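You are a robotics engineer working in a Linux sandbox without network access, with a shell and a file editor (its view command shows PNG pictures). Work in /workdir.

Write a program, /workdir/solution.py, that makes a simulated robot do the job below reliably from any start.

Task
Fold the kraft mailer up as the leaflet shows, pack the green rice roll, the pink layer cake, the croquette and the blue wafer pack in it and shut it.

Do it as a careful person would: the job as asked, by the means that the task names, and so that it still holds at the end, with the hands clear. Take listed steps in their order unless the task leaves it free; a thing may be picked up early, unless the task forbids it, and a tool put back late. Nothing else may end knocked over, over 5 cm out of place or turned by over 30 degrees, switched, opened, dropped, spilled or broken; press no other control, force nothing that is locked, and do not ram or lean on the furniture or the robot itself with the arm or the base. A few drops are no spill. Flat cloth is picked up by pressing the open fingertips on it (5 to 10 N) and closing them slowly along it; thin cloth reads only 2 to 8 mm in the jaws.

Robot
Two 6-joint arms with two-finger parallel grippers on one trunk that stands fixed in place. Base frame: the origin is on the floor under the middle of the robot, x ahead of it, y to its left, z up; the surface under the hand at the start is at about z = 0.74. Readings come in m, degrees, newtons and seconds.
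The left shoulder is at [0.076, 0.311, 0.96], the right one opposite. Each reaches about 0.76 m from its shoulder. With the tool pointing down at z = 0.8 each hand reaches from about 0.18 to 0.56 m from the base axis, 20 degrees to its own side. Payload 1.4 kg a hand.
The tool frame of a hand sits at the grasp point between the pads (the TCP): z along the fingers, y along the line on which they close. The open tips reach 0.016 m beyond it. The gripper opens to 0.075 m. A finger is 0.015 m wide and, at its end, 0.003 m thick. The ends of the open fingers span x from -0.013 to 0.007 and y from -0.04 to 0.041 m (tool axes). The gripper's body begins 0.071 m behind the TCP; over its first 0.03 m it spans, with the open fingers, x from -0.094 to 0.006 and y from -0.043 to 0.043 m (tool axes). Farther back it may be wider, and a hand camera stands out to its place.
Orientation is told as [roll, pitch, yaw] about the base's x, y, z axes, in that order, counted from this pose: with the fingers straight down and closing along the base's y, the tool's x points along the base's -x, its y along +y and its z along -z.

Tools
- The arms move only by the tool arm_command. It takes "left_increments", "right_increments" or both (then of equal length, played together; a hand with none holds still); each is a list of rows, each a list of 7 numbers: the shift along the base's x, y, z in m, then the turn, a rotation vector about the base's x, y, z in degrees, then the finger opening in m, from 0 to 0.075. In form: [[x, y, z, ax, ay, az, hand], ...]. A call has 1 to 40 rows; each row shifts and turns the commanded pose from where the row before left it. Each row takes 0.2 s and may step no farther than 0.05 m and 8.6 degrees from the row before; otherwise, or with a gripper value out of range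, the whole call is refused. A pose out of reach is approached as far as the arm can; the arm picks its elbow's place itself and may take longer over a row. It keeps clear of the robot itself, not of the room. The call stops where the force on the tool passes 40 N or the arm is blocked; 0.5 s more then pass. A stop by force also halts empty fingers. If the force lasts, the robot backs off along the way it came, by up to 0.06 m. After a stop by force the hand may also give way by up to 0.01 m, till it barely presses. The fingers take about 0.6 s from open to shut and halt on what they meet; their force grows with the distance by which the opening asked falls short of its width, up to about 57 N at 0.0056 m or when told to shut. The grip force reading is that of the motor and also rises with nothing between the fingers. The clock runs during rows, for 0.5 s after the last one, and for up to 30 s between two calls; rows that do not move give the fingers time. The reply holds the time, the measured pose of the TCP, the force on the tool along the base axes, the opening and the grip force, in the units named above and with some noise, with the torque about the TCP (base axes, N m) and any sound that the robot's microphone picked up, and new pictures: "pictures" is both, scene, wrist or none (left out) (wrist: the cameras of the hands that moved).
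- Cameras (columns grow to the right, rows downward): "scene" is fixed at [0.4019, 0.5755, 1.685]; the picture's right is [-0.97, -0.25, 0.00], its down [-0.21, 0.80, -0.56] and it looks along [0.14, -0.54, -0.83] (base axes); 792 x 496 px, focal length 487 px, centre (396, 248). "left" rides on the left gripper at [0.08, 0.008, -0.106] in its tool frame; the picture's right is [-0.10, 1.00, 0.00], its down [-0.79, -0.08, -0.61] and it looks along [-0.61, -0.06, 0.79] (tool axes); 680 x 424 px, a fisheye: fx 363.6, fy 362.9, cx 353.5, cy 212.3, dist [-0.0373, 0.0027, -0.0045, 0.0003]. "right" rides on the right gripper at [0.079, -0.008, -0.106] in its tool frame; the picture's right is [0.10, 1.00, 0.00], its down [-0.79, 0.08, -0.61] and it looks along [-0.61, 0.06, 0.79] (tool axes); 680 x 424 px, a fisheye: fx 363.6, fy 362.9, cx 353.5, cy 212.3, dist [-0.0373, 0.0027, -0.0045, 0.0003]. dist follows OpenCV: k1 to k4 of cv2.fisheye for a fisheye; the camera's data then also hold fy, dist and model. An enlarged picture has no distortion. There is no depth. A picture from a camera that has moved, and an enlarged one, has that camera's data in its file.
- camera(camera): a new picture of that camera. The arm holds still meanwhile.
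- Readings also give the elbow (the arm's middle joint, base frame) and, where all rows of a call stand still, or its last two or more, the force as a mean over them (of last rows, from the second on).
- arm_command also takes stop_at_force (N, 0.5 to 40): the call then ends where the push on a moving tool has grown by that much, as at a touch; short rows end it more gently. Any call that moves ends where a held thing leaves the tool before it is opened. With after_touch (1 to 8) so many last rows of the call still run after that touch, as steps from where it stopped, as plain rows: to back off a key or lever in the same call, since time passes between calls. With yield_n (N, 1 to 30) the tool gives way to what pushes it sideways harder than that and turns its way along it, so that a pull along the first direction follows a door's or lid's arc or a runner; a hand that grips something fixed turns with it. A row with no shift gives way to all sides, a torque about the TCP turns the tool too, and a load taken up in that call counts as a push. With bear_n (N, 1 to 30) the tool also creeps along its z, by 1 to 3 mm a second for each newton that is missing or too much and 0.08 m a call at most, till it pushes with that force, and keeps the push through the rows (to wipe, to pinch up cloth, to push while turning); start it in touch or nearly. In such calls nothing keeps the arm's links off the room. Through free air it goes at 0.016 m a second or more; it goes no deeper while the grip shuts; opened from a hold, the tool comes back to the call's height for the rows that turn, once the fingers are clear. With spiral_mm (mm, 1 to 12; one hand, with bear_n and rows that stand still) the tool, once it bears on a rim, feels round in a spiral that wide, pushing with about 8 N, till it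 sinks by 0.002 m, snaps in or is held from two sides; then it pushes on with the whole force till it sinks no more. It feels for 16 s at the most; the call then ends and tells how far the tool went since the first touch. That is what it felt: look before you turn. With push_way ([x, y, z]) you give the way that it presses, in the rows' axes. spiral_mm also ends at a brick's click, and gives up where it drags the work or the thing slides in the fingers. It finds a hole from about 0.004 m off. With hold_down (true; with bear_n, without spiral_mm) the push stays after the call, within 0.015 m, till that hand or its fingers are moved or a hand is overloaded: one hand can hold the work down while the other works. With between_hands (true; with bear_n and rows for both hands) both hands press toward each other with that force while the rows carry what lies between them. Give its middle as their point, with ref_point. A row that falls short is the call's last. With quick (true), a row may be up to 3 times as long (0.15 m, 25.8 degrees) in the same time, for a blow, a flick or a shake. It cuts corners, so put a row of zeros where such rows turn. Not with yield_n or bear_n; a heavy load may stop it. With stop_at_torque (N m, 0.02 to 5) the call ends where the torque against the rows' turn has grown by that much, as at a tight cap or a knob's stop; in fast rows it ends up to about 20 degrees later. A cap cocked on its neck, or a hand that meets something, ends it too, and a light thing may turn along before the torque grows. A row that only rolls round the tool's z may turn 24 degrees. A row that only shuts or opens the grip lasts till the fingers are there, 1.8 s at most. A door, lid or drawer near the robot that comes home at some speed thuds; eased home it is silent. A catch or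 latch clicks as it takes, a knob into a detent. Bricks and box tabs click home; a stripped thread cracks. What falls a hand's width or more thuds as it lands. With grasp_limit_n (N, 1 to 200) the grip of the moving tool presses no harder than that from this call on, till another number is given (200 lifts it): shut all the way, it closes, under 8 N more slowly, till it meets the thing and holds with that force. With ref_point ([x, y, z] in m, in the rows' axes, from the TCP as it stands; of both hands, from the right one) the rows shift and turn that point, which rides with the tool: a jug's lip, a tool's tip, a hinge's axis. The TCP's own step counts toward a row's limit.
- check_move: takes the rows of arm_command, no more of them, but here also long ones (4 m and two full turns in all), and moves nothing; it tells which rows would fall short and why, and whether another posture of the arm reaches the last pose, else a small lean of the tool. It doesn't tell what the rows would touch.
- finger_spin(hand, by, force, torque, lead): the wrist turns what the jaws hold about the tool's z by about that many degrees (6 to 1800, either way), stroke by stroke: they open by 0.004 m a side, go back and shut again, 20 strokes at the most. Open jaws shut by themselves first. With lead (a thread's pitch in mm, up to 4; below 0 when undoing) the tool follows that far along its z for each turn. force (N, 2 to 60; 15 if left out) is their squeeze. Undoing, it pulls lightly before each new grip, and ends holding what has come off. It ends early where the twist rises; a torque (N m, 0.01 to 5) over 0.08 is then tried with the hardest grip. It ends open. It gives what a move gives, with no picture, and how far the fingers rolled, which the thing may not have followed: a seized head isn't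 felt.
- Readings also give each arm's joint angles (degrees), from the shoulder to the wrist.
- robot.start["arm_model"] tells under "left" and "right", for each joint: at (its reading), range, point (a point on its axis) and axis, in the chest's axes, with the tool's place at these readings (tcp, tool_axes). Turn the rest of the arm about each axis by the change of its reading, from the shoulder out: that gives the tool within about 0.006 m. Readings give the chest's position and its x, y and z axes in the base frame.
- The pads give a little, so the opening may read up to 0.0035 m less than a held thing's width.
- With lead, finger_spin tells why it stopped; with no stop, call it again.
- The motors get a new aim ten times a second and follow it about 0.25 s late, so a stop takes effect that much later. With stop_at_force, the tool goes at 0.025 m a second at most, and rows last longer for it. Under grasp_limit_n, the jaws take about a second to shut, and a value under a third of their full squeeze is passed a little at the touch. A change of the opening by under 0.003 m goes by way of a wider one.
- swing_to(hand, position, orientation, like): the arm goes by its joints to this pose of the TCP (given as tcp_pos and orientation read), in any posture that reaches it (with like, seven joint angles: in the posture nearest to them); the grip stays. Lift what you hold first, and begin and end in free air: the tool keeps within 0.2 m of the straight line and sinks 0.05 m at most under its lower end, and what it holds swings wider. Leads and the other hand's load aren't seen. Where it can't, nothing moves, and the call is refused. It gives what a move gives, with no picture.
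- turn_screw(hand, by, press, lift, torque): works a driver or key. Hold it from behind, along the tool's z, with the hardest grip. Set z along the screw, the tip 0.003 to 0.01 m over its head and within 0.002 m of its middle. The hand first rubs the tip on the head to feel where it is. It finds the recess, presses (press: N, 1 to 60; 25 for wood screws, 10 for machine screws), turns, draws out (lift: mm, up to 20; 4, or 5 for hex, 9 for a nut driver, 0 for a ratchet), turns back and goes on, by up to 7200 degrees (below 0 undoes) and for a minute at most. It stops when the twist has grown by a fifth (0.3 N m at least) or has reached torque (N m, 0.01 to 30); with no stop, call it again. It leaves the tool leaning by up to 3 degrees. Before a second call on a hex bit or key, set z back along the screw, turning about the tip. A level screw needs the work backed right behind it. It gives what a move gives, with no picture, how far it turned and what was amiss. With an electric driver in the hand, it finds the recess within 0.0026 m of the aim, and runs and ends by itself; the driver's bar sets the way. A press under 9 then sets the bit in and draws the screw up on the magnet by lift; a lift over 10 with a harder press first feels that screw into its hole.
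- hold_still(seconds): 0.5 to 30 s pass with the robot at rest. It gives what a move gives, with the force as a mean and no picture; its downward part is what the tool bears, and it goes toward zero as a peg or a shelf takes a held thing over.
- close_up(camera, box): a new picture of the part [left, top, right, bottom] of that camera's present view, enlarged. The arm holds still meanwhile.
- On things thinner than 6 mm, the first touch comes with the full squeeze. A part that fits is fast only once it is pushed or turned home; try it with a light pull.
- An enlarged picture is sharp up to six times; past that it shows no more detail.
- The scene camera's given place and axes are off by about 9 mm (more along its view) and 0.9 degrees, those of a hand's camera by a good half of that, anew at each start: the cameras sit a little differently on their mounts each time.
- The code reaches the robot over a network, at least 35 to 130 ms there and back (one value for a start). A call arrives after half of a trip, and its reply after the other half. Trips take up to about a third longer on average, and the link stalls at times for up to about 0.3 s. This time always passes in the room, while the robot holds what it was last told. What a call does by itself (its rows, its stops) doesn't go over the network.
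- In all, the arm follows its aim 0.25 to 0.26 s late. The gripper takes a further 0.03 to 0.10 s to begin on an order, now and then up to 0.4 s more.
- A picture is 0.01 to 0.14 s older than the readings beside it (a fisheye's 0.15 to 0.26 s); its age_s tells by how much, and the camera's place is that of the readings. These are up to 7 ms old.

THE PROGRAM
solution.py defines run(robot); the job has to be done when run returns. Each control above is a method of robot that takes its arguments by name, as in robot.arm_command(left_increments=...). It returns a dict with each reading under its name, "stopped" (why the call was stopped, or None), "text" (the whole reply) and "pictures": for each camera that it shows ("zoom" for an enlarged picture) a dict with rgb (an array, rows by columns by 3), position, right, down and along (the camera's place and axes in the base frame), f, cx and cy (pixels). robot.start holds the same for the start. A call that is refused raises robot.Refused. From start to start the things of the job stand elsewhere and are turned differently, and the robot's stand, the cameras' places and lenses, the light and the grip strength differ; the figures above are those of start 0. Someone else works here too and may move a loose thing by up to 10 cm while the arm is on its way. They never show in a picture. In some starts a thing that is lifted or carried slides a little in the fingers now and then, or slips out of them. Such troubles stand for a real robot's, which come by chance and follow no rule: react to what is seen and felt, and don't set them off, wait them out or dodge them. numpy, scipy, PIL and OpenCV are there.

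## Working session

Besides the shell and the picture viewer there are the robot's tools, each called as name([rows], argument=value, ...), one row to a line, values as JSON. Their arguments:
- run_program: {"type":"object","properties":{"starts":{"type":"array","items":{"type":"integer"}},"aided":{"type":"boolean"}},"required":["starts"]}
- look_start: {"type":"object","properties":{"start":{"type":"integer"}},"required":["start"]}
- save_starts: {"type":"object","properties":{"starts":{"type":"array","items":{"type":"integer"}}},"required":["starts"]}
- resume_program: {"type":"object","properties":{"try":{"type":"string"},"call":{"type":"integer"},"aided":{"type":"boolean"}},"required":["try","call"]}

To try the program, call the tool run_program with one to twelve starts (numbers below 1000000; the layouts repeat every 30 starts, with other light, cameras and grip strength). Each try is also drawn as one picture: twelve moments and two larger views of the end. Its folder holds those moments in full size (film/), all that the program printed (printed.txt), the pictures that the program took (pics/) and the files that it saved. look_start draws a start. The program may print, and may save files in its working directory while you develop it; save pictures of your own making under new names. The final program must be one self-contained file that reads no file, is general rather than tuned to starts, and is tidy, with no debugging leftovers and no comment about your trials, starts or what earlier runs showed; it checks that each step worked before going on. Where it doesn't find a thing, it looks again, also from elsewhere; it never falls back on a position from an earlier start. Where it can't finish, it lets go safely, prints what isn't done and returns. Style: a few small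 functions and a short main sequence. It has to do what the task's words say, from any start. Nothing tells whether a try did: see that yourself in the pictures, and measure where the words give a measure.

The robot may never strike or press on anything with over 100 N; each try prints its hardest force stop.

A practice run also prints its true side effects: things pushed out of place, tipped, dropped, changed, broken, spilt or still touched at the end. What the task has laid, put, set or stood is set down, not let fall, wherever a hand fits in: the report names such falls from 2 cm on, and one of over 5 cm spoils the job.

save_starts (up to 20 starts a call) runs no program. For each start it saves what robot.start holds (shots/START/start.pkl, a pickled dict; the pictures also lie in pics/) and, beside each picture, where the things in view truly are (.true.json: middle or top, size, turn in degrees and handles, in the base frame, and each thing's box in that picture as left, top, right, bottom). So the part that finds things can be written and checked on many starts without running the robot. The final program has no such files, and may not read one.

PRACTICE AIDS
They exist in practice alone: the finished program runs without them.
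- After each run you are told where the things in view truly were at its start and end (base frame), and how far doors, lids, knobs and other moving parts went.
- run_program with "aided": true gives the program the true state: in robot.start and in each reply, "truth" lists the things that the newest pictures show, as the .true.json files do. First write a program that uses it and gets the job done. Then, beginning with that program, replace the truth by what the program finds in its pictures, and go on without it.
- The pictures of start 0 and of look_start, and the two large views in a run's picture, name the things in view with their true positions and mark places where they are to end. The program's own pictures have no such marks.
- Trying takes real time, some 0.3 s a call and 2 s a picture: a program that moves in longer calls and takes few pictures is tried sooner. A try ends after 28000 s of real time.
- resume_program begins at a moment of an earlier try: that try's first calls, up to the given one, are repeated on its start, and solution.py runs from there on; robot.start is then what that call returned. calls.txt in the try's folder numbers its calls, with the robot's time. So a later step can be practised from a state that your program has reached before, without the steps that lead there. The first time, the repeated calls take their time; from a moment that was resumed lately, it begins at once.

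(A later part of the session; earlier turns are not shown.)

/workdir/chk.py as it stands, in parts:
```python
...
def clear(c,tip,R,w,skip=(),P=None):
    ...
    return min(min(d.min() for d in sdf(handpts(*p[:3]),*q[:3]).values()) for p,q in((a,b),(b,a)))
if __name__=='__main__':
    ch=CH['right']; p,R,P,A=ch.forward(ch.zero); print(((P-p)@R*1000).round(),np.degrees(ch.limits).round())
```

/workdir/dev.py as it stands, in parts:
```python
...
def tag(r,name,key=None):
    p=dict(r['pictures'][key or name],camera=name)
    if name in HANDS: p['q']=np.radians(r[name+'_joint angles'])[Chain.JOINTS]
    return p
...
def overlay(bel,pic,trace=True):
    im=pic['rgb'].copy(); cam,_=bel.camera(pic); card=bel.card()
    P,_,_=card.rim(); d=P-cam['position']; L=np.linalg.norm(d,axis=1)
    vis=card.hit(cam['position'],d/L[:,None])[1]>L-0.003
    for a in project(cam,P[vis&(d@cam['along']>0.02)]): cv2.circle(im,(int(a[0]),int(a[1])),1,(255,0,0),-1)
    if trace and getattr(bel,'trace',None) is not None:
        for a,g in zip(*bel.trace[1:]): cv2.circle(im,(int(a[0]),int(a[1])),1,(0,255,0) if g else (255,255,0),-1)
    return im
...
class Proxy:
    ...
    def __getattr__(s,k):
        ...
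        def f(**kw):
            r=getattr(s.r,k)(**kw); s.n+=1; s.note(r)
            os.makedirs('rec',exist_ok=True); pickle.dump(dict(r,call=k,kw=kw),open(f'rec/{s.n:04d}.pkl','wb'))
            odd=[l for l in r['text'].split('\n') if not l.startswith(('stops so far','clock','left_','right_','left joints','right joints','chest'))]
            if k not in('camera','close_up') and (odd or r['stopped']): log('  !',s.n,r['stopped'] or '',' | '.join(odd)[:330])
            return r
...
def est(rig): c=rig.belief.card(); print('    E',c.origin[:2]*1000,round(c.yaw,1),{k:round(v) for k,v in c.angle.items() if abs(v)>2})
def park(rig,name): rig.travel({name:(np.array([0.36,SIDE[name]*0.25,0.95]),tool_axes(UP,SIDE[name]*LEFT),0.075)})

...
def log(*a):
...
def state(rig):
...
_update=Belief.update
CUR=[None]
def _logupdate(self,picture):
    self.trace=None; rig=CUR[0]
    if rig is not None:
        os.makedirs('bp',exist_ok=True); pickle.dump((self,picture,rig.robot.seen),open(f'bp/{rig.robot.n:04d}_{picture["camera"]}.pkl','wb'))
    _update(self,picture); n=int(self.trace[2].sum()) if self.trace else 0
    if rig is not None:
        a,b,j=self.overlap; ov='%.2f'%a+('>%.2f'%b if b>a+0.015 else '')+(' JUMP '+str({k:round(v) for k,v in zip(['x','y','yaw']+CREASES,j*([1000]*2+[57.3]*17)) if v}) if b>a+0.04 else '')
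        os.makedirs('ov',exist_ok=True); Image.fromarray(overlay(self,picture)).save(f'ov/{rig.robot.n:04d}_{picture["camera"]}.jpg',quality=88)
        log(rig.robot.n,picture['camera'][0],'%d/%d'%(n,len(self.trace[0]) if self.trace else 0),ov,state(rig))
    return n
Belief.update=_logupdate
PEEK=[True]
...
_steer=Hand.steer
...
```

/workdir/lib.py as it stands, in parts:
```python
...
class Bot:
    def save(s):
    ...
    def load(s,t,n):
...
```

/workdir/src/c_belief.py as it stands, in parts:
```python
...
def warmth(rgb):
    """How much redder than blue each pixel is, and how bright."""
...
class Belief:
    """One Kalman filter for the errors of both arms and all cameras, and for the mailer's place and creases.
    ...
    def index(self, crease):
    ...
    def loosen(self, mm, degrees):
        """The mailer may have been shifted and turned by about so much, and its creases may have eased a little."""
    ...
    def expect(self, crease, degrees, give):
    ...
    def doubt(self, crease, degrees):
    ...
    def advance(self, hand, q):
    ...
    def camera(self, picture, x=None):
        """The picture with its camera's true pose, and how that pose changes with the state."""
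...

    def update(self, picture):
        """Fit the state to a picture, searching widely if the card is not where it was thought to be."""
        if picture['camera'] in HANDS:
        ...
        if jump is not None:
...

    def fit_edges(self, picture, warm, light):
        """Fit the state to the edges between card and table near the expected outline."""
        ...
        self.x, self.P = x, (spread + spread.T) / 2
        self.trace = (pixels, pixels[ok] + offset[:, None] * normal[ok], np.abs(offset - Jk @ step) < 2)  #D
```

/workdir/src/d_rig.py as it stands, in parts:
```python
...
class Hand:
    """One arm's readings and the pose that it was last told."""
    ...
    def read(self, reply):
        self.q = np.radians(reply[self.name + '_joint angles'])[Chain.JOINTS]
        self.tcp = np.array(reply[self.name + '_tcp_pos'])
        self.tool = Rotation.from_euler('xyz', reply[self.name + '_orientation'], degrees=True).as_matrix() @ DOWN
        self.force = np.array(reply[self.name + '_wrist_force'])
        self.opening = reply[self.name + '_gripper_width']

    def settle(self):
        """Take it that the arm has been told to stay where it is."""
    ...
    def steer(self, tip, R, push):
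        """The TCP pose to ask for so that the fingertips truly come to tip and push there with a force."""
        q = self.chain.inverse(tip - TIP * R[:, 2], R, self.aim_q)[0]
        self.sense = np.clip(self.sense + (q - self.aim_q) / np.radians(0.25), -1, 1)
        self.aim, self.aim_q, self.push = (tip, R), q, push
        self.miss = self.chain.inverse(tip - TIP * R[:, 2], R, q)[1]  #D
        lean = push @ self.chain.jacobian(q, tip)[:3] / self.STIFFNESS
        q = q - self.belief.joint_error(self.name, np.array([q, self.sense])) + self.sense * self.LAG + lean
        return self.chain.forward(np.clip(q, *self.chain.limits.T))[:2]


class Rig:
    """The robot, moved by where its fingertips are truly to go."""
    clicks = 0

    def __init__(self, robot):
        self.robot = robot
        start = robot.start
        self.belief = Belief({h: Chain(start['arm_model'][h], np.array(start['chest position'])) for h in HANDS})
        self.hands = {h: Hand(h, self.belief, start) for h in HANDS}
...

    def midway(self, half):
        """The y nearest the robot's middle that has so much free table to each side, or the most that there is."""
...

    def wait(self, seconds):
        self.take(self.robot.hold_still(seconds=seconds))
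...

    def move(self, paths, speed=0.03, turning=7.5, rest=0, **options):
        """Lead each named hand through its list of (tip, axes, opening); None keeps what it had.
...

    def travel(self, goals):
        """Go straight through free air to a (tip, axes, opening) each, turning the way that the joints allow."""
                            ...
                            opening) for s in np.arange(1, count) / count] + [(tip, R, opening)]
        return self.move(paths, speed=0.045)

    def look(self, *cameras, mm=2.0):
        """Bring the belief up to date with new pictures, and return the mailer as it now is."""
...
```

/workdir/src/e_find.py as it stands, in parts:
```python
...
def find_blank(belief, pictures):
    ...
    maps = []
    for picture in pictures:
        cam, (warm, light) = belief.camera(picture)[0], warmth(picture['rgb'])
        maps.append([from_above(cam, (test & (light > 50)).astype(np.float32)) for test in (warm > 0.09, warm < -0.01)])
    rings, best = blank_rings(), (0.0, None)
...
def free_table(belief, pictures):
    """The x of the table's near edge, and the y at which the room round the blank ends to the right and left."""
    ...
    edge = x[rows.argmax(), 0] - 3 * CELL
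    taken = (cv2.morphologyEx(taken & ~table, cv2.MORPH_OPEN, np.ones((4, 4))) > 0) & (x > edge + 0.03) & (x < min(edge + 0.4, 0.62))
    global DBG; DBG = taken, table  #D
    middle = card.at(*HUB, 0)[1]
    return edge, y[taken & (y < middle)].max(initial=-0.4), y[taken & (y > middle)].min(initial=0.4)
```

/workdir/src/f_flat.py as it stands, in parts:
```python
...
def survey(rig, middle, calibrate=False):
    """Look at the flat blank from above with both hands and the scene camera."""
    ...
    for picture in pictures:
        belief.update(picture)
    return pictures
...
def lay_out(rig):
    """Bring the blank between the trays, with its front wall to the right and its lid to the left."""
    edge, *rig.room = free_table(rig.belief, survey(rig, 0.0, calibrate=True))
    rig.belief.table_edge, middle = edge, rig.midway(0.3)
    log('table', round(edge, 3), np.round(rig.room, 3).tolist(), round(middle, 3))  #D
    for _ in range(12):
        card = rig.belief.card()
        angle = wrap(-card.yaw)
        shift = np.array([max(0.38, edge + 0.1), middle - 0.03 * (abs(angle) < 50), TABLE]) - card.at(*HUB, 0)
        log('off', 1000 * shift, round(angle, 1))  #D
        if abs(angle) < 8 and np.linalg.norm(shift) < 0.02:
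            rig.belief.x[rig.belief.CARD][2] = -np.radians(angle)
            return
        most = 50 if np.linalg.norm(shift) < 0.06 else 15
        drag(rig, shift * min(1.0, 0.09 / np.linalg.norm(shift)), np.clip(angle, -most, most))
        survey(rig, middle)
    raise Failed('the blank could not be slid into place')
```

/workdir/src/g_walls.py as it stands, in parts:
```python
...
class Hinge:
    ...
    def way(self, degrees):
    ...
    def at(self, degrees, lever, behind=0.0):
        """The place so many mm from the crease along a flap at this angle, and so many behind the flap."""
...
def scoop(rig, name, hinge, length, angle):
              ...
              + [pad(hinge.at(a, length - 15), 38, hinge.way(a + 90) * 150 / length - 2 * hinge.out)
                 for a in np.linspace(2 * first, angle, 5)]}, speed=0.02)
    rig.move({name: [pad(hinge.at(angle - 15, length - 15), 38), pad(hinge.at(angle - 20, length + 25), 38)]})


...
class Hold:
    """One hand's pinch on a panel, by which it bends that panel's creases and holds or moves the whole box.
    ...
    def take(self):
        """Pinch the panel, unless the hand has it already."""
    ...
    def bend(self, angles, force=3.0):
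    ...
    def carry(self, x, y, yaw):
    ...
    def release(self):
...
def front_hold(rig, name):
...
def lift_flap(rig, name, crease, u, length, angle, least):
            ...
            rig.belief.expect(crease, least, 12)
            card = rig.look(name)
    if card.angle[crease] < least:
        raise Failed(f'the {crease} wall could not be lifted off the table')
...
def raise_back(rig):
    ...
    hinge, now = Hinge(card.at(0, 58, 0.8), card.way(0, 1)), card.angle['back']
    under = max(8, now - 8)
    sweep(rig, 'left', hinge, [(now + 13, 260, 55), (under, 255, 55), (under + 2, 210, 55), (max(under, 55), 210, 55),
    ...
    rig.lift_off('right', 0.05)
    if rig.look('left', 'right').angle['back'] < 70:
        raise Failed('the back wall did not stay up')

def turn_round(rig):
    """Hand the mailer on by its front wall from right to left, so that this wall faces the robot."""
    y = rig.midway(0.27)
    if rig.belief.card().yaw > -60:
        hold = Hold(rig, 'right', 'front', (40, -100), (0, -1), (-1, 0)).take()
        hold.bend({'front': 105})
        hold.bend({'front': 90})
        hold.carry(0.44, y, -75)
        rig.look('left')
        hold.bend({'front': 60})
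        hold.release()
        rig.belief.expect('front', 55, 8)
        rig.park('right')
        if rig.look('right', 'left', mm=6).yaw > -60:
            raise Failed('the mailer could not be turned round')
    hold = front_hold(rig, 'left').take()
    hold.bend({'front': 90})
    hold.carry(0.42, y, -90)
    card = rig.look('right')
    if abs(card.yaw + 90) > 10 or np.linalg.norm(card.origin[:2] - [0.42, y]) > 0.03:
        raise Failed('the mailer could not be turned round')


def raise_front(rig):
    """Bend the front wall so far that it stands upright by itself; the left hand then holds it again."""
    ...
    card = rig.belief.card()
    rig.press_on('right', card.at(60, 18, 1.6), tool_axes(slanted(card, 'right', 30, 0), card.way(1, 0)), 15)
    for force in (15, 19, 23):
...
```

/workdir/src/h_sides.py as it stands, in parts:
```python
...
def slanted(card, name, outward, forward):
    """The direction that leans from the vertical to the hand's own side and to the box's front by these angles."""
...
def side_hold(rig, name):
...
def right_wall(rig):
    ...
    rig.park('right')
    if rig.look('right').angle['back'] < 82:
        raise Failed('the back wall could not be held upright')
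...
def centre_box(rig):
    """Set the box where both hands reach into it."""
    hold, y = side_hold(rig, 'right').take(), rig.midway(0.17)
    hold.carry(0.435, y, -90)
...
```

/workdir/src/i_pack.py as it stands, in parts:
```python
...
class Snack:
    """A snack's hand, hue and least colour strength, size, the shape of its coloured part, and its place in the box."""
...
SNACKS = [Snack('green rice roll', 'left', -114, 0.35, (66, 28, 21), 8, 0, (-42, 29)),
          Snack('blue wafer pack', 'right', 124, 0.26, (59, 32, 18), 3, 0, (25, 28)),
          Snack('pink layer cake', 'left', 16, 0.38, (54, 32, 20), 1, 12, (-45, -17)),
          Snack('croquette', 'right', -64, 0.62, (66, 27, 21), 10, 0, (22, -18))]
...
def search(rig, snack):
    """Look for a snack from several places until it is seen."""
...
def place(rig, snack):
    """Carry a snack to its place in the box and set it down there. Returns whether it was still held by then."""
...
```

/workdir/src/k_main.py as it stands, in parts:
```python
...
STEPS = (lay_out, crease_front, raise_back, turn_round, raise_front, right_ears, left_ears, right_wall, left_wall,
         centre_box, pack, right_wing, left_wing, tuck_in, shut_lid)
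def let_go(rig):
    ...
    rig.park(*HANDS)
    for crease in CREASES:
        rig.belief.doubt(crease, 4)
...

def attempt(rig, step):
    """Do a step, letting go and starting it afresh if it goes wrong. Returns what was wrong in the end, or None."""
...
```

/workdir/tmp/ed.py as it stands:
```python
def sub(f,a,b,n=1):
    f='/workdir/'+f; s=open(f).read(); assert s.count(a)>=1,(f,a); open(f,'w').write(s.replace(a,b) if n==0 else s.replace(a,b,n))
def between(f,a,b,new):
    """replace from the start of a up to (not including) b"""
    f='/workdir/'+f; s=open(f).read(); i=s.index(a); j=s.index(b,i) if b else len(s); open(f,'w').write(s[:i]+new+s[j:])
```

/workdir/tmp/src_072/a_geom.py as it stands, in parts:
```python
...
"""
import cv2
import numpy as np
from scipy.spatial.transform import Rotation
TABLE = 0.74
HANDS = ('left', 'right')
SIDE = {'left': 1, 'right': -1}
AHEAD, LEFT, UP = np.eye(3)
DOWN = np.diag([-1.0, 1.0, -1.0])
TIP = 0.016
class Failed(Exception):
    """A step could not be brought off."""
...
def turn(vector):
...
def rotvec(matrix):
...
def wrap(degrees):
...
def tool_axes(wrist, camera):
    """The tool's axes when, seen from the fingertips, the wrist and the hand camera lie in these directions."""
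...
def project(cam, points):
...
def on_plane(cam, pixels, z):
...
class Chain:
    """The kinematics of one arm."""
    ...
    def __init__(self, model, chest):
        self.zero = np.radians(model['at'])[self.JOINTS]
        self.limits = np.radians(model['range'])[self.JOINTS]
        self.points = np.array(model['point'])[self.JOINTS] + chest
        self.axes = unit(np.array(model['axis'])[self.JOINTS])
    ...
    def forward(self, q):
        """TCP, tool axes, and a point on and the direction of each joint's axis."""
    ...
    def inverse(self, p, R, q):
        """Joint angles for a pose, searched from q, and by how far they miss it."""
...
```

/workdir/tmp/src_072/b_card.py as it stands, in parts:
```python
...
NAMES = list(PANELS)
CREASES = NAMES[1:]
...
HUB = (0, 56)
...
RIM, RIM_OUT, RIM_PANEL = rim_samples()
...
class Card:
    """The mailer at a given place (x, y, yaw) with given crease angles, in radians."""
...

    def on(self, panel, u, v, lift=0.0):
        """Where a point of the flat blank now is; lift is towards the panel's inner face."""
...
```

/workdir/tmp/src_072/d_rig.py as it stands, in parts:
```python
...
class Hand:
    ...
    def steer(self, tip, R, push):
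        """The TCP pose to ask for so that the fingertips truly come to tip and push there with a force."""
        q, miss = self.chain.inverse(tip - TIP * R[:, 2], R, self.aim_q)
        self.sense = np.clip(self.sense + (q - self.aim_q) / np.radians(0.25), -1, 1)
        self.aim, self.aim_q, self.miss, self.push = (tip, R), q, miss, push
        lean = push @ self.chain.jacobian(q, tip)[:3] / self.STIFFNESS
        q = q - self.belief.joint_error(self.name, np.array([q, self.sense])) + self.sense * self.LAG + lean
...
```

View /workdir/tmp/v.png

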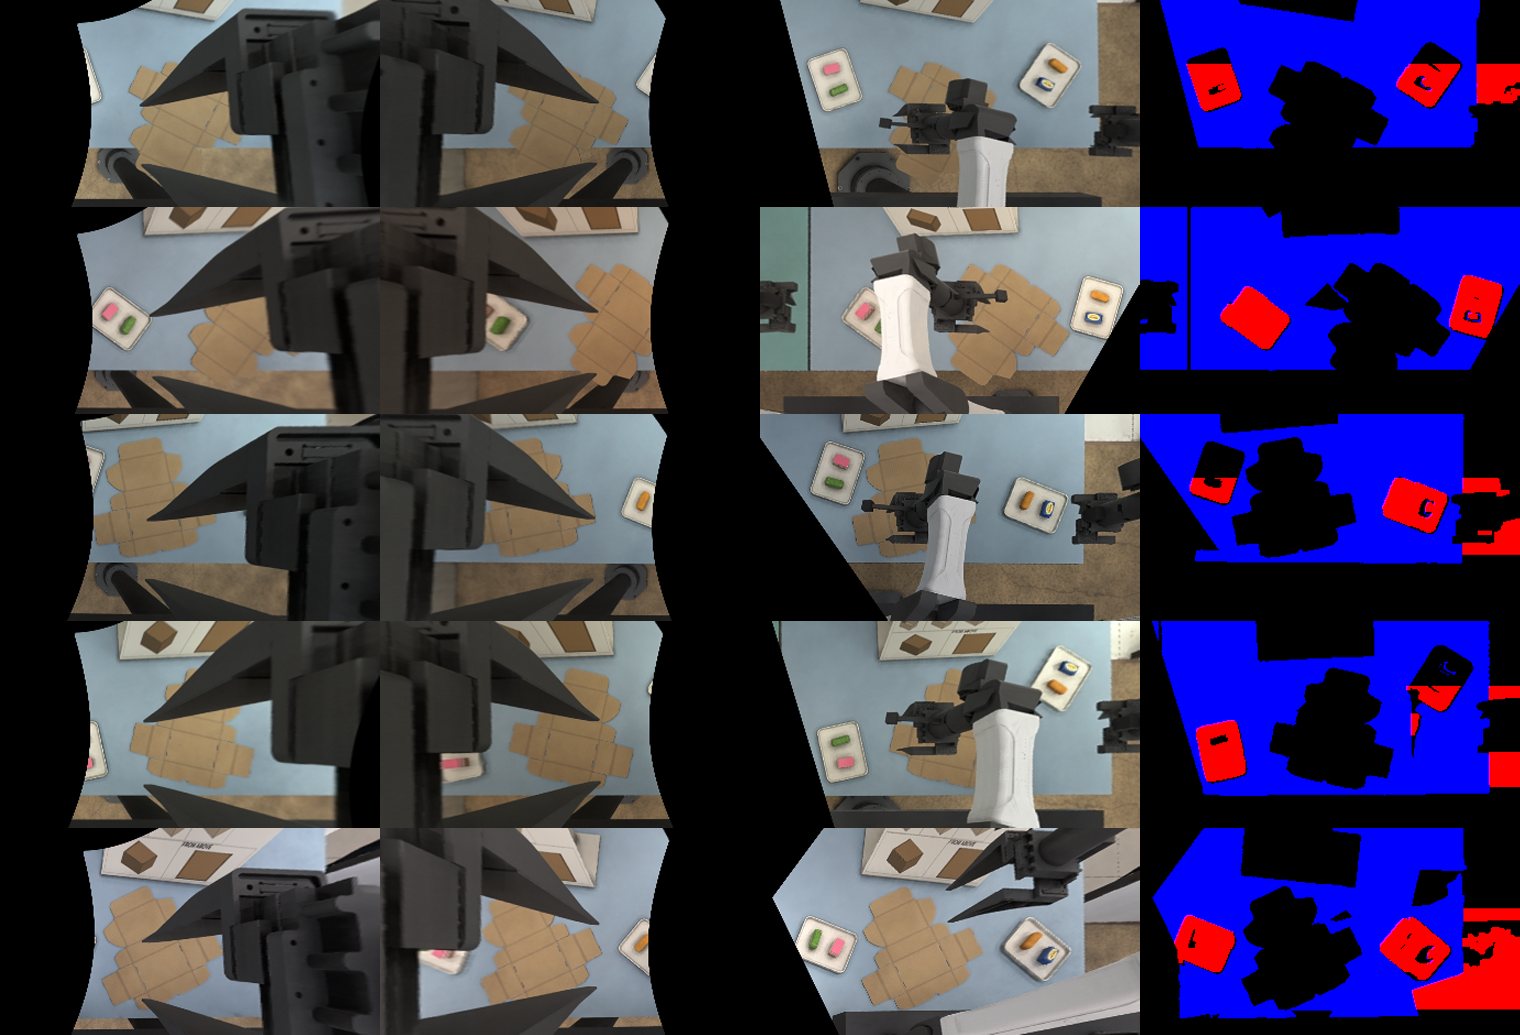

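```bash
cd /workdir; python3 - <<'EOF'
import sys; sys.path.insert(0,'tmp')
from ed import *
sub('src/e_find.py',"\n    global DBG; DBG = taken, table  #D","")
sub('src/e_find.py',"    taken = (cv2.morphologyEx(taken & ~table, cv2.MORPH_OPEN, np.ones((4, 4))) > 0) & (x > edge + 0.03) & (x < min(edge + 0.4, 0.62))",
"    taken = cv2.morphologyEx(taken & ~table, cv2.MORPH_OPEN, np.ones((5, 5))) > 0\n    taken &= (x > edge + 0.03) & (x < min(edge + 0.4, 0.62))")
f='src/c_belief.py'
between(f,"    def update(self, picture):","    def fit_edges",'''    def update(self, pictures, unsure=()):
        """Fit the state to pictures, searching widely for the mailer's place and for the creases that are unsure."""
        views = [(picture, *warmth(picture['rgb'])) for picture in pictures]
        for picture in pictures:
            if picture['camera'] in HANDS:
                self.advance(picture['camera'], picture['posture'][0])
        x, P = self.x.copy(), self.P.copy()
        for view in views:
            self.fit_edges(*view)
        jump = self.better_overlap(views, [0, 1, 2] + [3 + CREASES.index(crease) for crease in unsure])
        if jump.any():
            x[self.CARD] = self.x[self.CARD] + jump
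            P[self.CARD, self.CARD] += np.diag(((jump != 0) * self.STRIDE / 4) ** 2)
            self.x, self.P = x, P
            self.loosen(4, 2)
            for view in views:
                self.fit_edges(*view)

    def votes(self, picture, warm, light):
        """The picture's camera, and at every fourth pixel how much speaks for card there rather than for table."""
        cam, warm, light = self.camera(picture)[0], warm[2::4, 2::4], light[2::4, 2::4]
        x, y, _ = on_plane(cam, np.indices(warm.shape)[::-1].transpose(1, 2, 0) * 4 + 2.5, TABLE).transpose(2, 0, 1)
        kraft = (warm > 0.09) & (light > 45) & (np.abs(x - self.table_edge - 0.23) < 0.22) & (np.abs(y) < 0.5)
        return cam, (kraft * 1.0 - ((warm < -0.01) & (light > 70))) / max(kraft.sum(), 600)

    def better_overlap(self, views, free):
        """The change in these entries of the mailer's state that makes it cover the kraft in the pictures best."""
        ballots = [self.votes(*view) for view in views]

        def score(jump):
            rim, total = Card(self.x[self.CARD] + jump).rim()[0], 0.0
            for cam, votes in ballots:
                pixels = np.clip(np.round(project(cam, rim) / 4 - 0.6), -500, 500).astype(np.int32)
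                mask = np.zeros(votes.shape, np.uint8)
                for k in range(len(NAMES)):
                    cv2.fillPoly(mask, [pixels[RIM_PANEL == k]], 1)
                total += votes[mask > 0].sum() / len(ballots)
            return total - 0.02 * jump[:3].any() - 0.008 * np.count_nonzero(jump[3:]) - 0.003 * np.abs(jump / self.STRIDE).sum()

        steps = [size * row for row in np.diag(self.STRIDE)[free] for size in (-3, -2, -1, -0.5, -0.25, 0.25, 0.5, 1, 2, 3)]
        jump = np.zeros_like(self.STRIDE)
        best = score(jump)
        first = best  #D
        for _ in range(12):
            scores = [score(jump + step) for step in steps]
            if max(scores) <= best:
                break
            jump, best = jump + steps[np.argmax(scores)], max(scores)
        self.overlap = first, best, jump  #D
        return jump

''')
sub(f,"        self.trace = (pixels,","        self.trace[picture['camera']] = (pixels,")
f='src/d_rig.py'
between(f,"    def midway","    def wait",'''    def station(self, half, reach):
        """The x, y and bearing of the place nearest the robot's middle that has so much free table to each side."""
        right, left = self.room
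        half = min(half, (left - right) / 2)
        y = np.clip(0.0, right + half, left - half)
        return reach - y * y, y, 95 * y

''')
between(f,"    def move(self","    def travel",'''    def plan(self, goals, speed, turning):
        """The rows, played together, that lead each named hand straight to its (tip, axes, opening, push)."""
        legs, count = {}, 1
        for name, goal in goals.items():
            hand = self.hands[name]
            tip, R, opening, push = (*goal, np.zeros(3))[:4]
            tip, R = hand.aim[0] if tip is None else tip, hand.aim[1] if R is None else R
            swing = rotvec(R @ hand.aim[1].T)
            shift = tip - TIP * R[:, 2] - hand.aim[0] + TIP * hand.aim[1][:, 2]
            count = max(count, np.linalg.norm(shift) / speed, np.degrees(np.linalg.norm(swing)) / turning,
                        np.linalg.norm(push - hand.push) / 5.0)
            legs[name] = (*hand.aim, hand.told_opening, hand.push, tip, swing,
                          hand.told_opening if opening is None else opening, push)
        return [{name: self.hands[name].row(tip0 + s * (tip - tip0), turn(s * swing) @ R0,
                                            opening0 + s * (opening - opening0), push0 + s * (push - push0))
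                 for name, (tip0, R0, opening0, push0, tip, swing, opening, push) in legs.items()}
                for s in np.linspace(0, 1, 1 + int(np.ceil(count - 1e-6)))[1:]]

    def move(self, paths, speed=0.03, turning=7.5, rest=0, **options):
        """Lead each named hand through its list of (tip, axes, opening, push); None keeps what it had.

        The lists are played together. speed and turning are the most for one row.
        """
        rows, legs = [], []
        for k in range(max(len(path) for path in paths.values())):
            rows += self.plan({name: path[min(k, len(path) - 1)] for name, path in paths.items()}, speed, turning)
            legs += [k] * (len(rows) - len(legs))
        rows += [{name: [0.0] * 6 + row[6:] for name, row in rows[-1].items()}] * rest
        for first in range(0, len(rows), 40):
            chunk = {name + '_increments': [row[name] for row in rows[first:first + 40]] for name in paths}
            reply = self.take(self.robot.arm_command(**chunk, pictures='none', **options))
            if reply['stopped']:
                last = min(first + int(re.search(r'row (\\d+)|$', reply['stopped']).group(1) or 1), len(legs)) - 1
                self.halted({name: row[6] for name, row in rows[last].items()})
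                if 'left the tool' not in reply['stopped']:
                    raise Failed('a hand was stopped on its way')
                return self.move({name: path[min(legs[last], len(path) - 1):] for name, path in paths.items()},
                                 speed, turning, rest, **options)
            if 'out of reach' in reply['text']:
                for name in paths:
                    self.hands[name].settle()

    def halted(self, openings):
        """Take it that both arms stay where they are, with these finger openings."""
        for name, hand in self.hands.items():
            hand.told_opening = openings.get(name, hand.told_opening)
            hand.settle()

''')
sub(f,'''        return self.chain.forward(np.clip(q, *self.chain.limits.T))[:2]
''','''        return self.chain.forward(np.clip(q, *self.chain.limits.T))[:2]

    def row(self, tip, R, opening, push):
        """The row of arm_command that takes the hand there from where it was last told to be."""
        p, R = self.steer(tip, R, push)
        shift, angle = p - self.told[0], np.degrees(rotvec(R @ self.told[1].T))
        cut = min(1.0, 0.049 / (np.linalg.norm(shift) + 1e-9), 8.5 / (np.linalg.norm(angle) + 1e-9))
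        self.told = (self.told[0] + cut * shift, turn(np.radians(cut * angle)) @ self.told[1])
        self.told_opening = float(np.clip(opening, 0, 0.075))
        return [*map(float, cut * shift), *map(float, cut * angle), self.told_opening]
''')
sub(f,"        return self.move(paths, speed=0.045)","        self.move(paths, speed=0.045)")
between(f,"    def look(self","    def park",'''    def look(self, *cameras, mm=2.0, unsure=()):
        """Bring the belief up to date with new pictures, and return the mailer as it now is."""
        self.belief.loosen(mm, mm / 2)
        self.belief.update([self.picture(camera) for camera in cameras], unsure)
        return self.belief.card()

''')
sub('src/a_geom.py',"import cv2\n","import re\n\nimport cv2\n")
f='src/f_flat.py'
sub(f,"    for picture in pictures:\n        belief.update(picture)\n","    belief.update(pictures)\n")
between(f,"    edge, *rig.room","        most = ",'''    edge, *rig.room = free_table(rig.belief, survey(rig, 0.0, calibrate=True))
    x, middle, bearing = rig.station(0.245, 0.38)
    rig.belief.table_edge = edge
    log('table', round(edge, 3), np.round(rig.room, 3).tolist(), round(middle, 3))  #D
    for _ in range(12):
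        card = rig.belief.card()
        angle = wrap(bearing - card.yaw)
        y = rig.station(0.28, 0.38)[1] if abs(angle) > 50 else middle - 0.03
        shift = np.array([max(x, edge + 0.1), y, TABLE]) - card.at(*HUB, 0)
        log('off', 1000 * shift, round(angle, 1))  #D
        if abs(angle) < 8 and np.linalg.norm(shift) < 0.02:
            rig.belief.x[rig.belief.CARD][2] = np.radians(bearing - angle)
            return
''')
f='src/g_walls.py'
sub(f,'''                 for a in np.linspace(2 * first, angle, 5)]}, speed=0.02)
''','''                 for a in np.linspace(2 * first, angle, 5)]}, speed=0.02)
    rig.wait(3)
''')
sub(f,"            card = rig.look(name)\n    if card.angle[crease] < least:","            card = rig.look(name, unsure=[crease])\n    if card.angle[crease] < least:")
sub(f,"under = max(8, now - 8)","under = max(4, now - 10)")
sub(f,"if rig.look('left', 'right').angle['back'] < 70:","if rig.look('left', 'right', unsure=['back']).angle['back'] < 70:")
between(f,"def turn_round","def raise_front",'''def turn_round(rig):
    """Hand the mailer on by its front wall from right to left, so that this wall faces the robot."""
    x, y, bearing = rig.station(0.25, 0.42)
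    if rig.belief.card().yaw > bearing - 60:
        hold = Hold(rig, 'right', 'front', (40, -100), (0, -1), (-1, 0)).take()
        hold.bend({'front': 105})
        hold.bend({'front': 90})
        hold.carry(x + 0.02, y, bearing - 75)
        rig.look('left')
        hold.bend({'front': 60})
        hold.release()
        rig.belief.expect('front', 55, 8)
        rig.park('right')
        if rig.look('right', 'left', mm=6, unsure=['front', 'back']).yaw > bearing - 60:
            raise Failed('the mailer could not be turned round')
    hold = front_hold(rig, 'left').take()
    hold.bend({'front': 90})
    hold.carry(x, y, bearing - 90)
    if not rig.look('right', unsure=['front', 'back']).near(x, y, bearing - 90):
        raise Failed('the mailer could not be turned round')


''')
sub(f,"card.at(60, 18, 1.6), tool_axes(slanted(card, 'right', 30, 0), card.way(1, 0)), 15)","card.at(118, 12, 1.6), tool_axes(slanted(card, 'right', 35, 10), card.way(1, 0)), 15)")
sub('src/b_card.py','''    def on(self, panel''','''    def near(self, x, y, yaw):
        return np.linalg.norm(self.origin[:2] - [x, y]) < 0.03 and abs(wrap(self.yaw - yaw)) < 10

    def on(self, panel''')
f='src/h_sides.py'
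sub(f,"                card = rig.look(name)\n","                card = rig.look(name, unsure=[ear, 'back'])\n")
sub(f,"    card = rig.look(name)\n    for wall","    card = rig.look(name, unsure=['back'])\n    for wall")
sub(f,"if rig.look('right').angle['back'] < 82:","if rig.look('right', unsure=['back']).angle['back'] < 82:")
between(f,"    hold, y = side_hold",None,'''    x, y, bearing = rig.station(0.17, 0.435)
    hold = side_hold(rig, 'right').take()
    hold.carry(x, y, bearing - 90)
    hold.release()
    rig.park(*HANDS)
    if not rig.look(*HANDS, 'scene', mm=5).near(x, y, bearing - 90):
        raise Failed('the box could not be set in place')
''')
f='src/i_pack.py'
sub(f,"belief.update(picture)","belief.update([picture])",0)
f='src/k_main.py'
between(f,"    for crease in CREASES:","def attempt",'''    boxed = min(rig.belief.card().angle['outer ' + side] for side in 'LR') > 45
    loose = [crease for crease in CREASES if crease.startswith(('lid', 'tuck', 'wing') if boxed else ('front', 'back'))]
    for crease in loose:
        rig.belief.doubt(crease, 4)
    rig.look(*HANDS, 'scene', mm=8, unsure=loose)


''')
f='dev.py'
between(f,"def _logupdate","Belief.update=_logupdate",'''def _logupdate(self,pictures,unsure=()):
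    self.trace={}; rig=CUR[0]
    if rig is not None:
        os.makedirs('bp',exist_ok=True); pickle.dump((self,pictures,unsure,rig.robot.truth),open(f'bp/{rig.robot.n:04d}.pkl','wb'))
    _update(self,pictures,unsure)
    if rig is not None:
        a,b,j=self.overlap; ov='%.2f'%a+('>%.2f JUMP '%b+str({k:round(v) for k,v in zip(['x','y','yaw']+CREASES,j*([1000]*2+[57.3]*17)) if v}) if j.any() else '')
        os.makedirs('ov',exist_ok=True); ns=[]
        for p in pictures:
            t=self.trace.get(p['camera']); ns.append(p['camera'][0]+str(int(t[2].sum()) if t else 0))
            Image.fromarray(overlay(self,p)).save(f'ov/{rig.robot.n:04d}_{p["camera"]}.jpg',quality=88)
        log(rig.robot.n,*ns,ov,state(rig))
''')
sub(f,"""    if trace and getattr(bel,'trace',None) is not None:
        for a,g in zip(*bel.trace[1:]):""","""    if trace and (getattr(bel,'trace',None) or {}).get(pic['camera']):
        for a,g in zip(*bel.trace[pic['camera']][1:]):""")
sub(f,"' | '.join(odd)[:330])","' | '.join(l for l in odd if not l.startswith(('hardest press','stopped in')))[:130])")
sub(f,"if k not in('camera','close_up') and (odd or r['stopped']): log('  !',s.n,r['stopped'] or '',","if k not in('camera','close_up') and ([l for l in odd if not l.startswith('hardest press')] or r['stopped']): log('  !',s.n,(r['stopped'] or '')[:90],")
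EOF
cat > reach.py <<'EOF'
"""kinematic dry run of the steps at a given room"""
import dev,sys
from dev import *
start=pickle.load(open('/workdir/shots/0/start.pkl','rb'))
class Fake:
    Refused=KeyError; start=start; seen={}; n=0
    def reply(s):
        r={'text':'heard: click, click','stopped':None}
        for h,H in s.rig.hands.items():
            q=H.chain.inverse(*H.told,H.aim_q)[0]; full=np.zeros(7); full[Chain.JOINTS]=np.degrees(q)
            r.update({h+'_joint angles':full,h+'_tcp_pos':H.told[0],h+'_orientation':Rotation.from_matrix(H.told[1]@DOWN).as_euler('xyz',degrees=True),h+'_wrist_force':np.zeros(3),h+'_gripper_width':max(H.told_opening,s.w)})
        return r
    def arm_command(s,**k): return s.reply()
    def hold_still(s,**k): return s.reply()
dev.log=lambda *a:None; dev.peek=lambda *a:None
Rig.look=lambda s,*a,**k:s.belief.card(); Rig.picture=lambda s,c:None; Belief.update=lambda *a:None; Snack.find=lambda *a:None
W={}
def st(self,*a):
    r=dev._steer(self,*a); P=self.chain.forward(self.aim_q)[2]; d=np.linalg.norm(P[3]-P[1]); w=W.setdefault((NOW[0],self.name[0]),[0,0,None])
    if self.miss>w[0]: w[0]=self.miss; w[2]=np.degrees(self.aim_q).round().astype(int).tolist()
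    w[1]=max(w[1],d); return r
Hand.steer=st; NOW=['']
_exp=Belief.expect
Belief.expect=lambda s,c,a,g:_exp(s,c,{('front',25):36,('back',9):13}.get((c,a),a),g)
def dry(room,edge=0.26):
    W.clear(); f=Fake(); f.w=0.006; rig=Rig(f); f.rig=rig; rig.room=room
    x,y,b=rig.station(0.245,0.38); c=Card(np.r_[0,0,np.radians(b),np.zeros(16)])
    rig.belief.x[54:57]=[*(np.array([max(x,edge+0.1),y-0.03])-c.at(*HUB,0)[:2]),np.radians(b)]
    NOW[0]='pre'; rig.park(*HANDS)
    for step in STEPS[1:]:
        NOW[0]=step.__name__
        if step.__name__=='pack':
            for s in SNACKS:
                NOW[0]='place '+s.name[:5]; f.w=0.028; rig.move({s.hand:[(np.array([0.4,SIDE[s.hand]*0.35,0.82]),tool_axes(UP,-AHEAD),0.0)]}); place(rig,s); f.w=0.006; rig.park(s.hand)
        else: step(rig)
    print('room',room,'y %.2f %.2f %.2f'%(y,rig.station(0.25,0.42)[1],rig.station(0.17,0.42)[1]),'edge',edge)
    for k,w in W.items():
        if w[0]>0.004 or w[1]>0.497: print('   ',k,'%.3f %.3f'%tuple(w[:2]),w[2] if w[0]>0.004 else '')
if __name__=='__main__':
    for room in eval(sys.argv[1]): dry(room[:2],*room[2:])
EOF
time python3 reach.py "[(-0.3,0.3),(-0.3,0.3,0.312),(-0.4,0.11),(-0.2,0.3),(-0.12,0.4)]"
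```

```text
room (-0.3, 0.3) y 0.00 0.00 0.00 edge 0.26
room (-0.3, 0.3) y 0.00 0.00 0.00 edge 0.312
room (-0.4, 0.11) y -0.14 -0.14 -0.06 edge 0.26
    ('crease_front', 'l') 0.000 0.510 
    ('raise_back', 'l') 0.439 0.516 [42, 118, 2, 88, 90, -46]
    ('turn_round', 'l') 0.410 0.514 [47, 118, 2, 88, 93, -43]
    ('raise_front', 'l') 0.352 0.514 [50, 118, 2, 88, 84, -57]
    ('right_ears', 'r') 0.033 0.358 [-23, 17, 129, 20, 47, -118]
    ('right_ears', 'l') 0.411 0.514 [38, 118, 2, 88, 90, -50]
    ('left_ears', 'l') 0.405 0.514 [37, 118, 2, 88, 89, -56]
    ('right_wall', 'l') 0.411 0.514 [38, 118, 2, 88, 91, -49]
    ('left_wall', 'l') 0.411 0.514 [38, 118, 2, 88, 91, -50]
    ('centre_box', 'l') 0.416 0.514 [27, 118, 2, 88, 91, -60]
    ('place green', 'l') 0.416 0.514 [28, 118, 2, 88, 91, -59]
    ('place pink ', 'l') 0.416 0.514 [28, 118, 2, 88, 91, -60]
    ('right_wing', 'l') 0.416 0.514 [25, 118, 2, 88, 84, -64]
    ('left_wing', 'l') 0.356 0.514 [10, 118, 2, 88, 33, -94]
    ('tuck_in', 'l') 0.462 0.514 [34, 118, 2, 88, 81, -64]
    ('tuck_in', 'r') 0.032 0.230 [4, 53, 148, -88, 45, 95]
    ('shut_lid', 'l') 0.416 0.514 [28, 118, 2, 88, 90, -60]
    ('shut_lid', 'r') 0.032 0.374 [4, 53, 148, -88, 45, 95]
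room (-0.2, 0.3) y 0.04 0.05 0.00 edge 0.26
room (-0.12, 0.4) y 0.12 0.13 0.05 edge 0.26
    ('turn_round', 'r') 0.043 0.516 [42, 76, 25, 85, 103, 31]
    ('left_ears', 'l') 0.028 0.357 [-21, 18, 128, 19, 48, -118]
    ('place croqu', 'r') 0.000 0.514 
real	0m28.596s
user	0m28.680s
sys	0m0.040s
```

```bash
cd /workdir; python3 - <<'EOF'
import sys; sys.path.insert(0,'tmp')
from ed import *
sub('src/d_rig.py',"""        q = self.chain.inverse(tip - TIP * R[:, 2], R, self.aim_q)[0]
""","""        q, miss = self.chain.inverse(tip - TIP * R[:, 2], R, self.aim_q)
        if miss > 0.08:
            raise Failed(f'the {self.name} hand cannot reach where it is needed')
""")
sub('src/d_rig.py',"self.miss = self.chain.inverse(tip - TIP * R[:, 2], R, q)[1]  #D","self.miss = miss  #D")
sub('src/a_geom.py',"""[self.JOINTS]
        self.points""","""[self.JOINTS]
        self.limits[2, 0] = np.radians(15)
        self.points""")
EOF
cat > rooms.py <<'EOF'
import json,glob,numpy as np
R={}
for k in range(30):
    T={}
    for f in glob.glob(f'/workdir/shots/{k}/pics/*.true.json'):
        d=json.load(open(f)); d=d if isinstance(d,list) else d.get('things',d)
        for t in d: T[t['name']]=t
    out=[]
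    for a,b in (('croquette','blue wafer pack'),('green rice roll','pink layer cake')):
        if a in T and b in T:
            p,q=np.array(T[a]['centre'][:2]),np.array(T[b]['centre'][:2]); m=(p+q)/2; w=(p-q)/np.linalg.norm(p-q)
            e=(0.2*abs(w[1])+0.15*abs(w[0]))/2; out.append((round(m[1]-np.sign(m[1])*e,3),round(m[0],2)))
        else: out.append((None,None))
    R[k]=out
if __name__=='__main__':
    for k,((r,xr),(l,xl)) in R.items():
        if r is None or l is None: print(k,r,l); continue
        h=min(.245,(l-r)/2); print(k,r,l,'x',xr,xl,'y %.3f'%np.clip(0,r+h,l-h))
EOF
python3 rooms.py | paste - - | column -t
```

```text
bash: column: command not found
```

```bash
cd /workdir; python3 rooms.py | paste - - -; python3 reach.py "[(-0.4,0.11),(-0.16,0.4)]"
```

```text
0 -0.267 0.289 x 0.57 0.56 y 0.000	1 -0.316 0.241 x 0.52 0.42 y -0.004	2 -0.272 0.286 x 0.57 0.39 y 0.000
3 -0.207 0.306 x 0.4 0.43 y 0.038	4 -0.408 0.171 x 0.41 0.38 y -0.074	5 -0.407 0.159 x 0.37 0.49 y -0.086
6 -0.23 0.279 x 0.38 0.51 y 0.015	7 -0.203 0.358 x 0.51 0.43 y 0.042	8 -0.461 0.113 x 0.49 0.45 y -0.132
9 -0.214 0.337 x 0.39 0.46 y 0.031	10 -0.293 0.279 x 0.46 0.47 y 0.000	11 -0.17 0.307 x 0.31 0.48 y 0.068
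12 -0.257 0.401 x 0.55 0.36 y 0.000	13 -0.357 0.204 x 0.44 0.48 y -0.041	14 -0.263 0.344 x 0.45 0.31 y 0.000
15 -0.263 0.316 x 0.4 0.48 y 0.000	16 -0.202 0.33 x 0.51 0.62 y 0.043	17 -0.349 0.154 x 0.5 0.63 y -0.091
18 -0.212 0.314 x 0.33 0.43 y 0.033	19 -0.26 0.225 x 0.52 0.54 y -0.017	20 -0.335 0.175 x 0.54 0.51 y -0.070
21 -0.243 0.329 x 0.67 0.49 y 0.002	22 -0.217 0.278 x 0.52 0.63 y 0.028	23 -0.373 0.197 x 0.71 0.46 y -0.048
24 -0.342 0.256 x 0.46 0.45 y 0.000	25 -0.419 0.086 x 0.38 0.48 y -0.159	26 -0.357 0.217 x 0.59 0.57 y -0.028
27 -0.384 0.135 x 0.47 0.46 y -0.110	28 -0.19 0.41 x 0.48 0.41 y 0.055	29 -0.311 0.267 x 0.63 0.37 y 0.000Traceback (most recent call last):
  File "/workdir/reach.py", line 40, in <module>
    for room in eval(sys.argv[1]): dry(room[:2],*room[2:])
                                   ~~~^^^^^^^^^^^^^^^^^^^^
  File "/workdir/reach.py", line 35, in dry
    else: step(rig)
          ~~~~^^^^^
  File "/workdir/src/g_walls.py", line 181, in raise_back
    sweep(rig, 'left', hinge, [(now + 13, 260, 55), (under, 255, 55), (under + 2, 210, 55), (max(under, 55), 210, 55),
    ~~~~~^^^^^^^^^^^^^^^^^^^^^^^^^^^^^^^^^^^^^^^^^^^^^^^^^^^^^^^^^^^^^^^^^^^^^^^^^^^^^^^^^^^^^^^^^^^^^^^^^^^^^^^^^^^^^
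                               (70, 170, 55), (75, 45, 50), (120, 45, 30), (170, 45, 20)])
                               ^^^^^^^^^^^^^^^^^^^^^^^^^^^^^^^^^^^^^^^^^^^^^^^^^^^^^^^^^^^
  File "/workdir/src/g_walls.py", line 56, in sweep
    rig.move({name: path}, speed=0.025)
    ~~~~~~~~^^^^^^^^^^^^^^^^^^^^^^^^^^^
  File "/workdir/src/d_rig.py", line 132, in move
    rows += self.plan({name: path[min(k, len(path) - 1)] for name, path in paths.items()}, speed, turning)
            ~~~~~~~~~^^^^^^^^^^^^^^^^^^^^^^^^^^^^^^^^^^^^^^^^^^^^^^^^^^^^^^^^^^^^^^^^^^^^^^^^^^^^^^^^^^^^^
  File "/workdir/src/d_rig.py", line 120, in plan
    return [{name: self.hands[name].row(tip0 + s * (tip - tip0), turn(s * swing) @ R0,
                   ~~~~~~~~~~~~~~~~~~~~^^^^^^^^^^^^^^^^^^^^^^^^^^^^^^^^^^^^^^^^^^^^^^^
                                        opening0 + s * (opening - opening0), push0 + s * (push - push0))
                                        ^^^^^^^^^^^^^^^^^^^^^^^^^^^^^^^^^^^^^^^^^^^^^^^^^^^^^^^^^^^^^^^^
  File "/workdir/src/d_rig.py", line 64, in row
    p, R = self.steer(tip, R, push)
           ~~~~~~~~~~^^^^^^^^^^^^^^
  File "/workdir/reach.py", line 19, in st
    r=dev._steer(self,*a); P=self.chain.forward(self.aim_q)[2]; d=np.linalg.norm(P[3]-P[1]); w=W.setdefault((NOW[0],self.name[0]),[0,0,None])
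  File "/workdir/src/d_rig.py", line 54, in steer
    raise Failed(f'the {self.name} hand cannot reach where it is needed')
dev.Failed: the left hand cannot reach where it is needed
```

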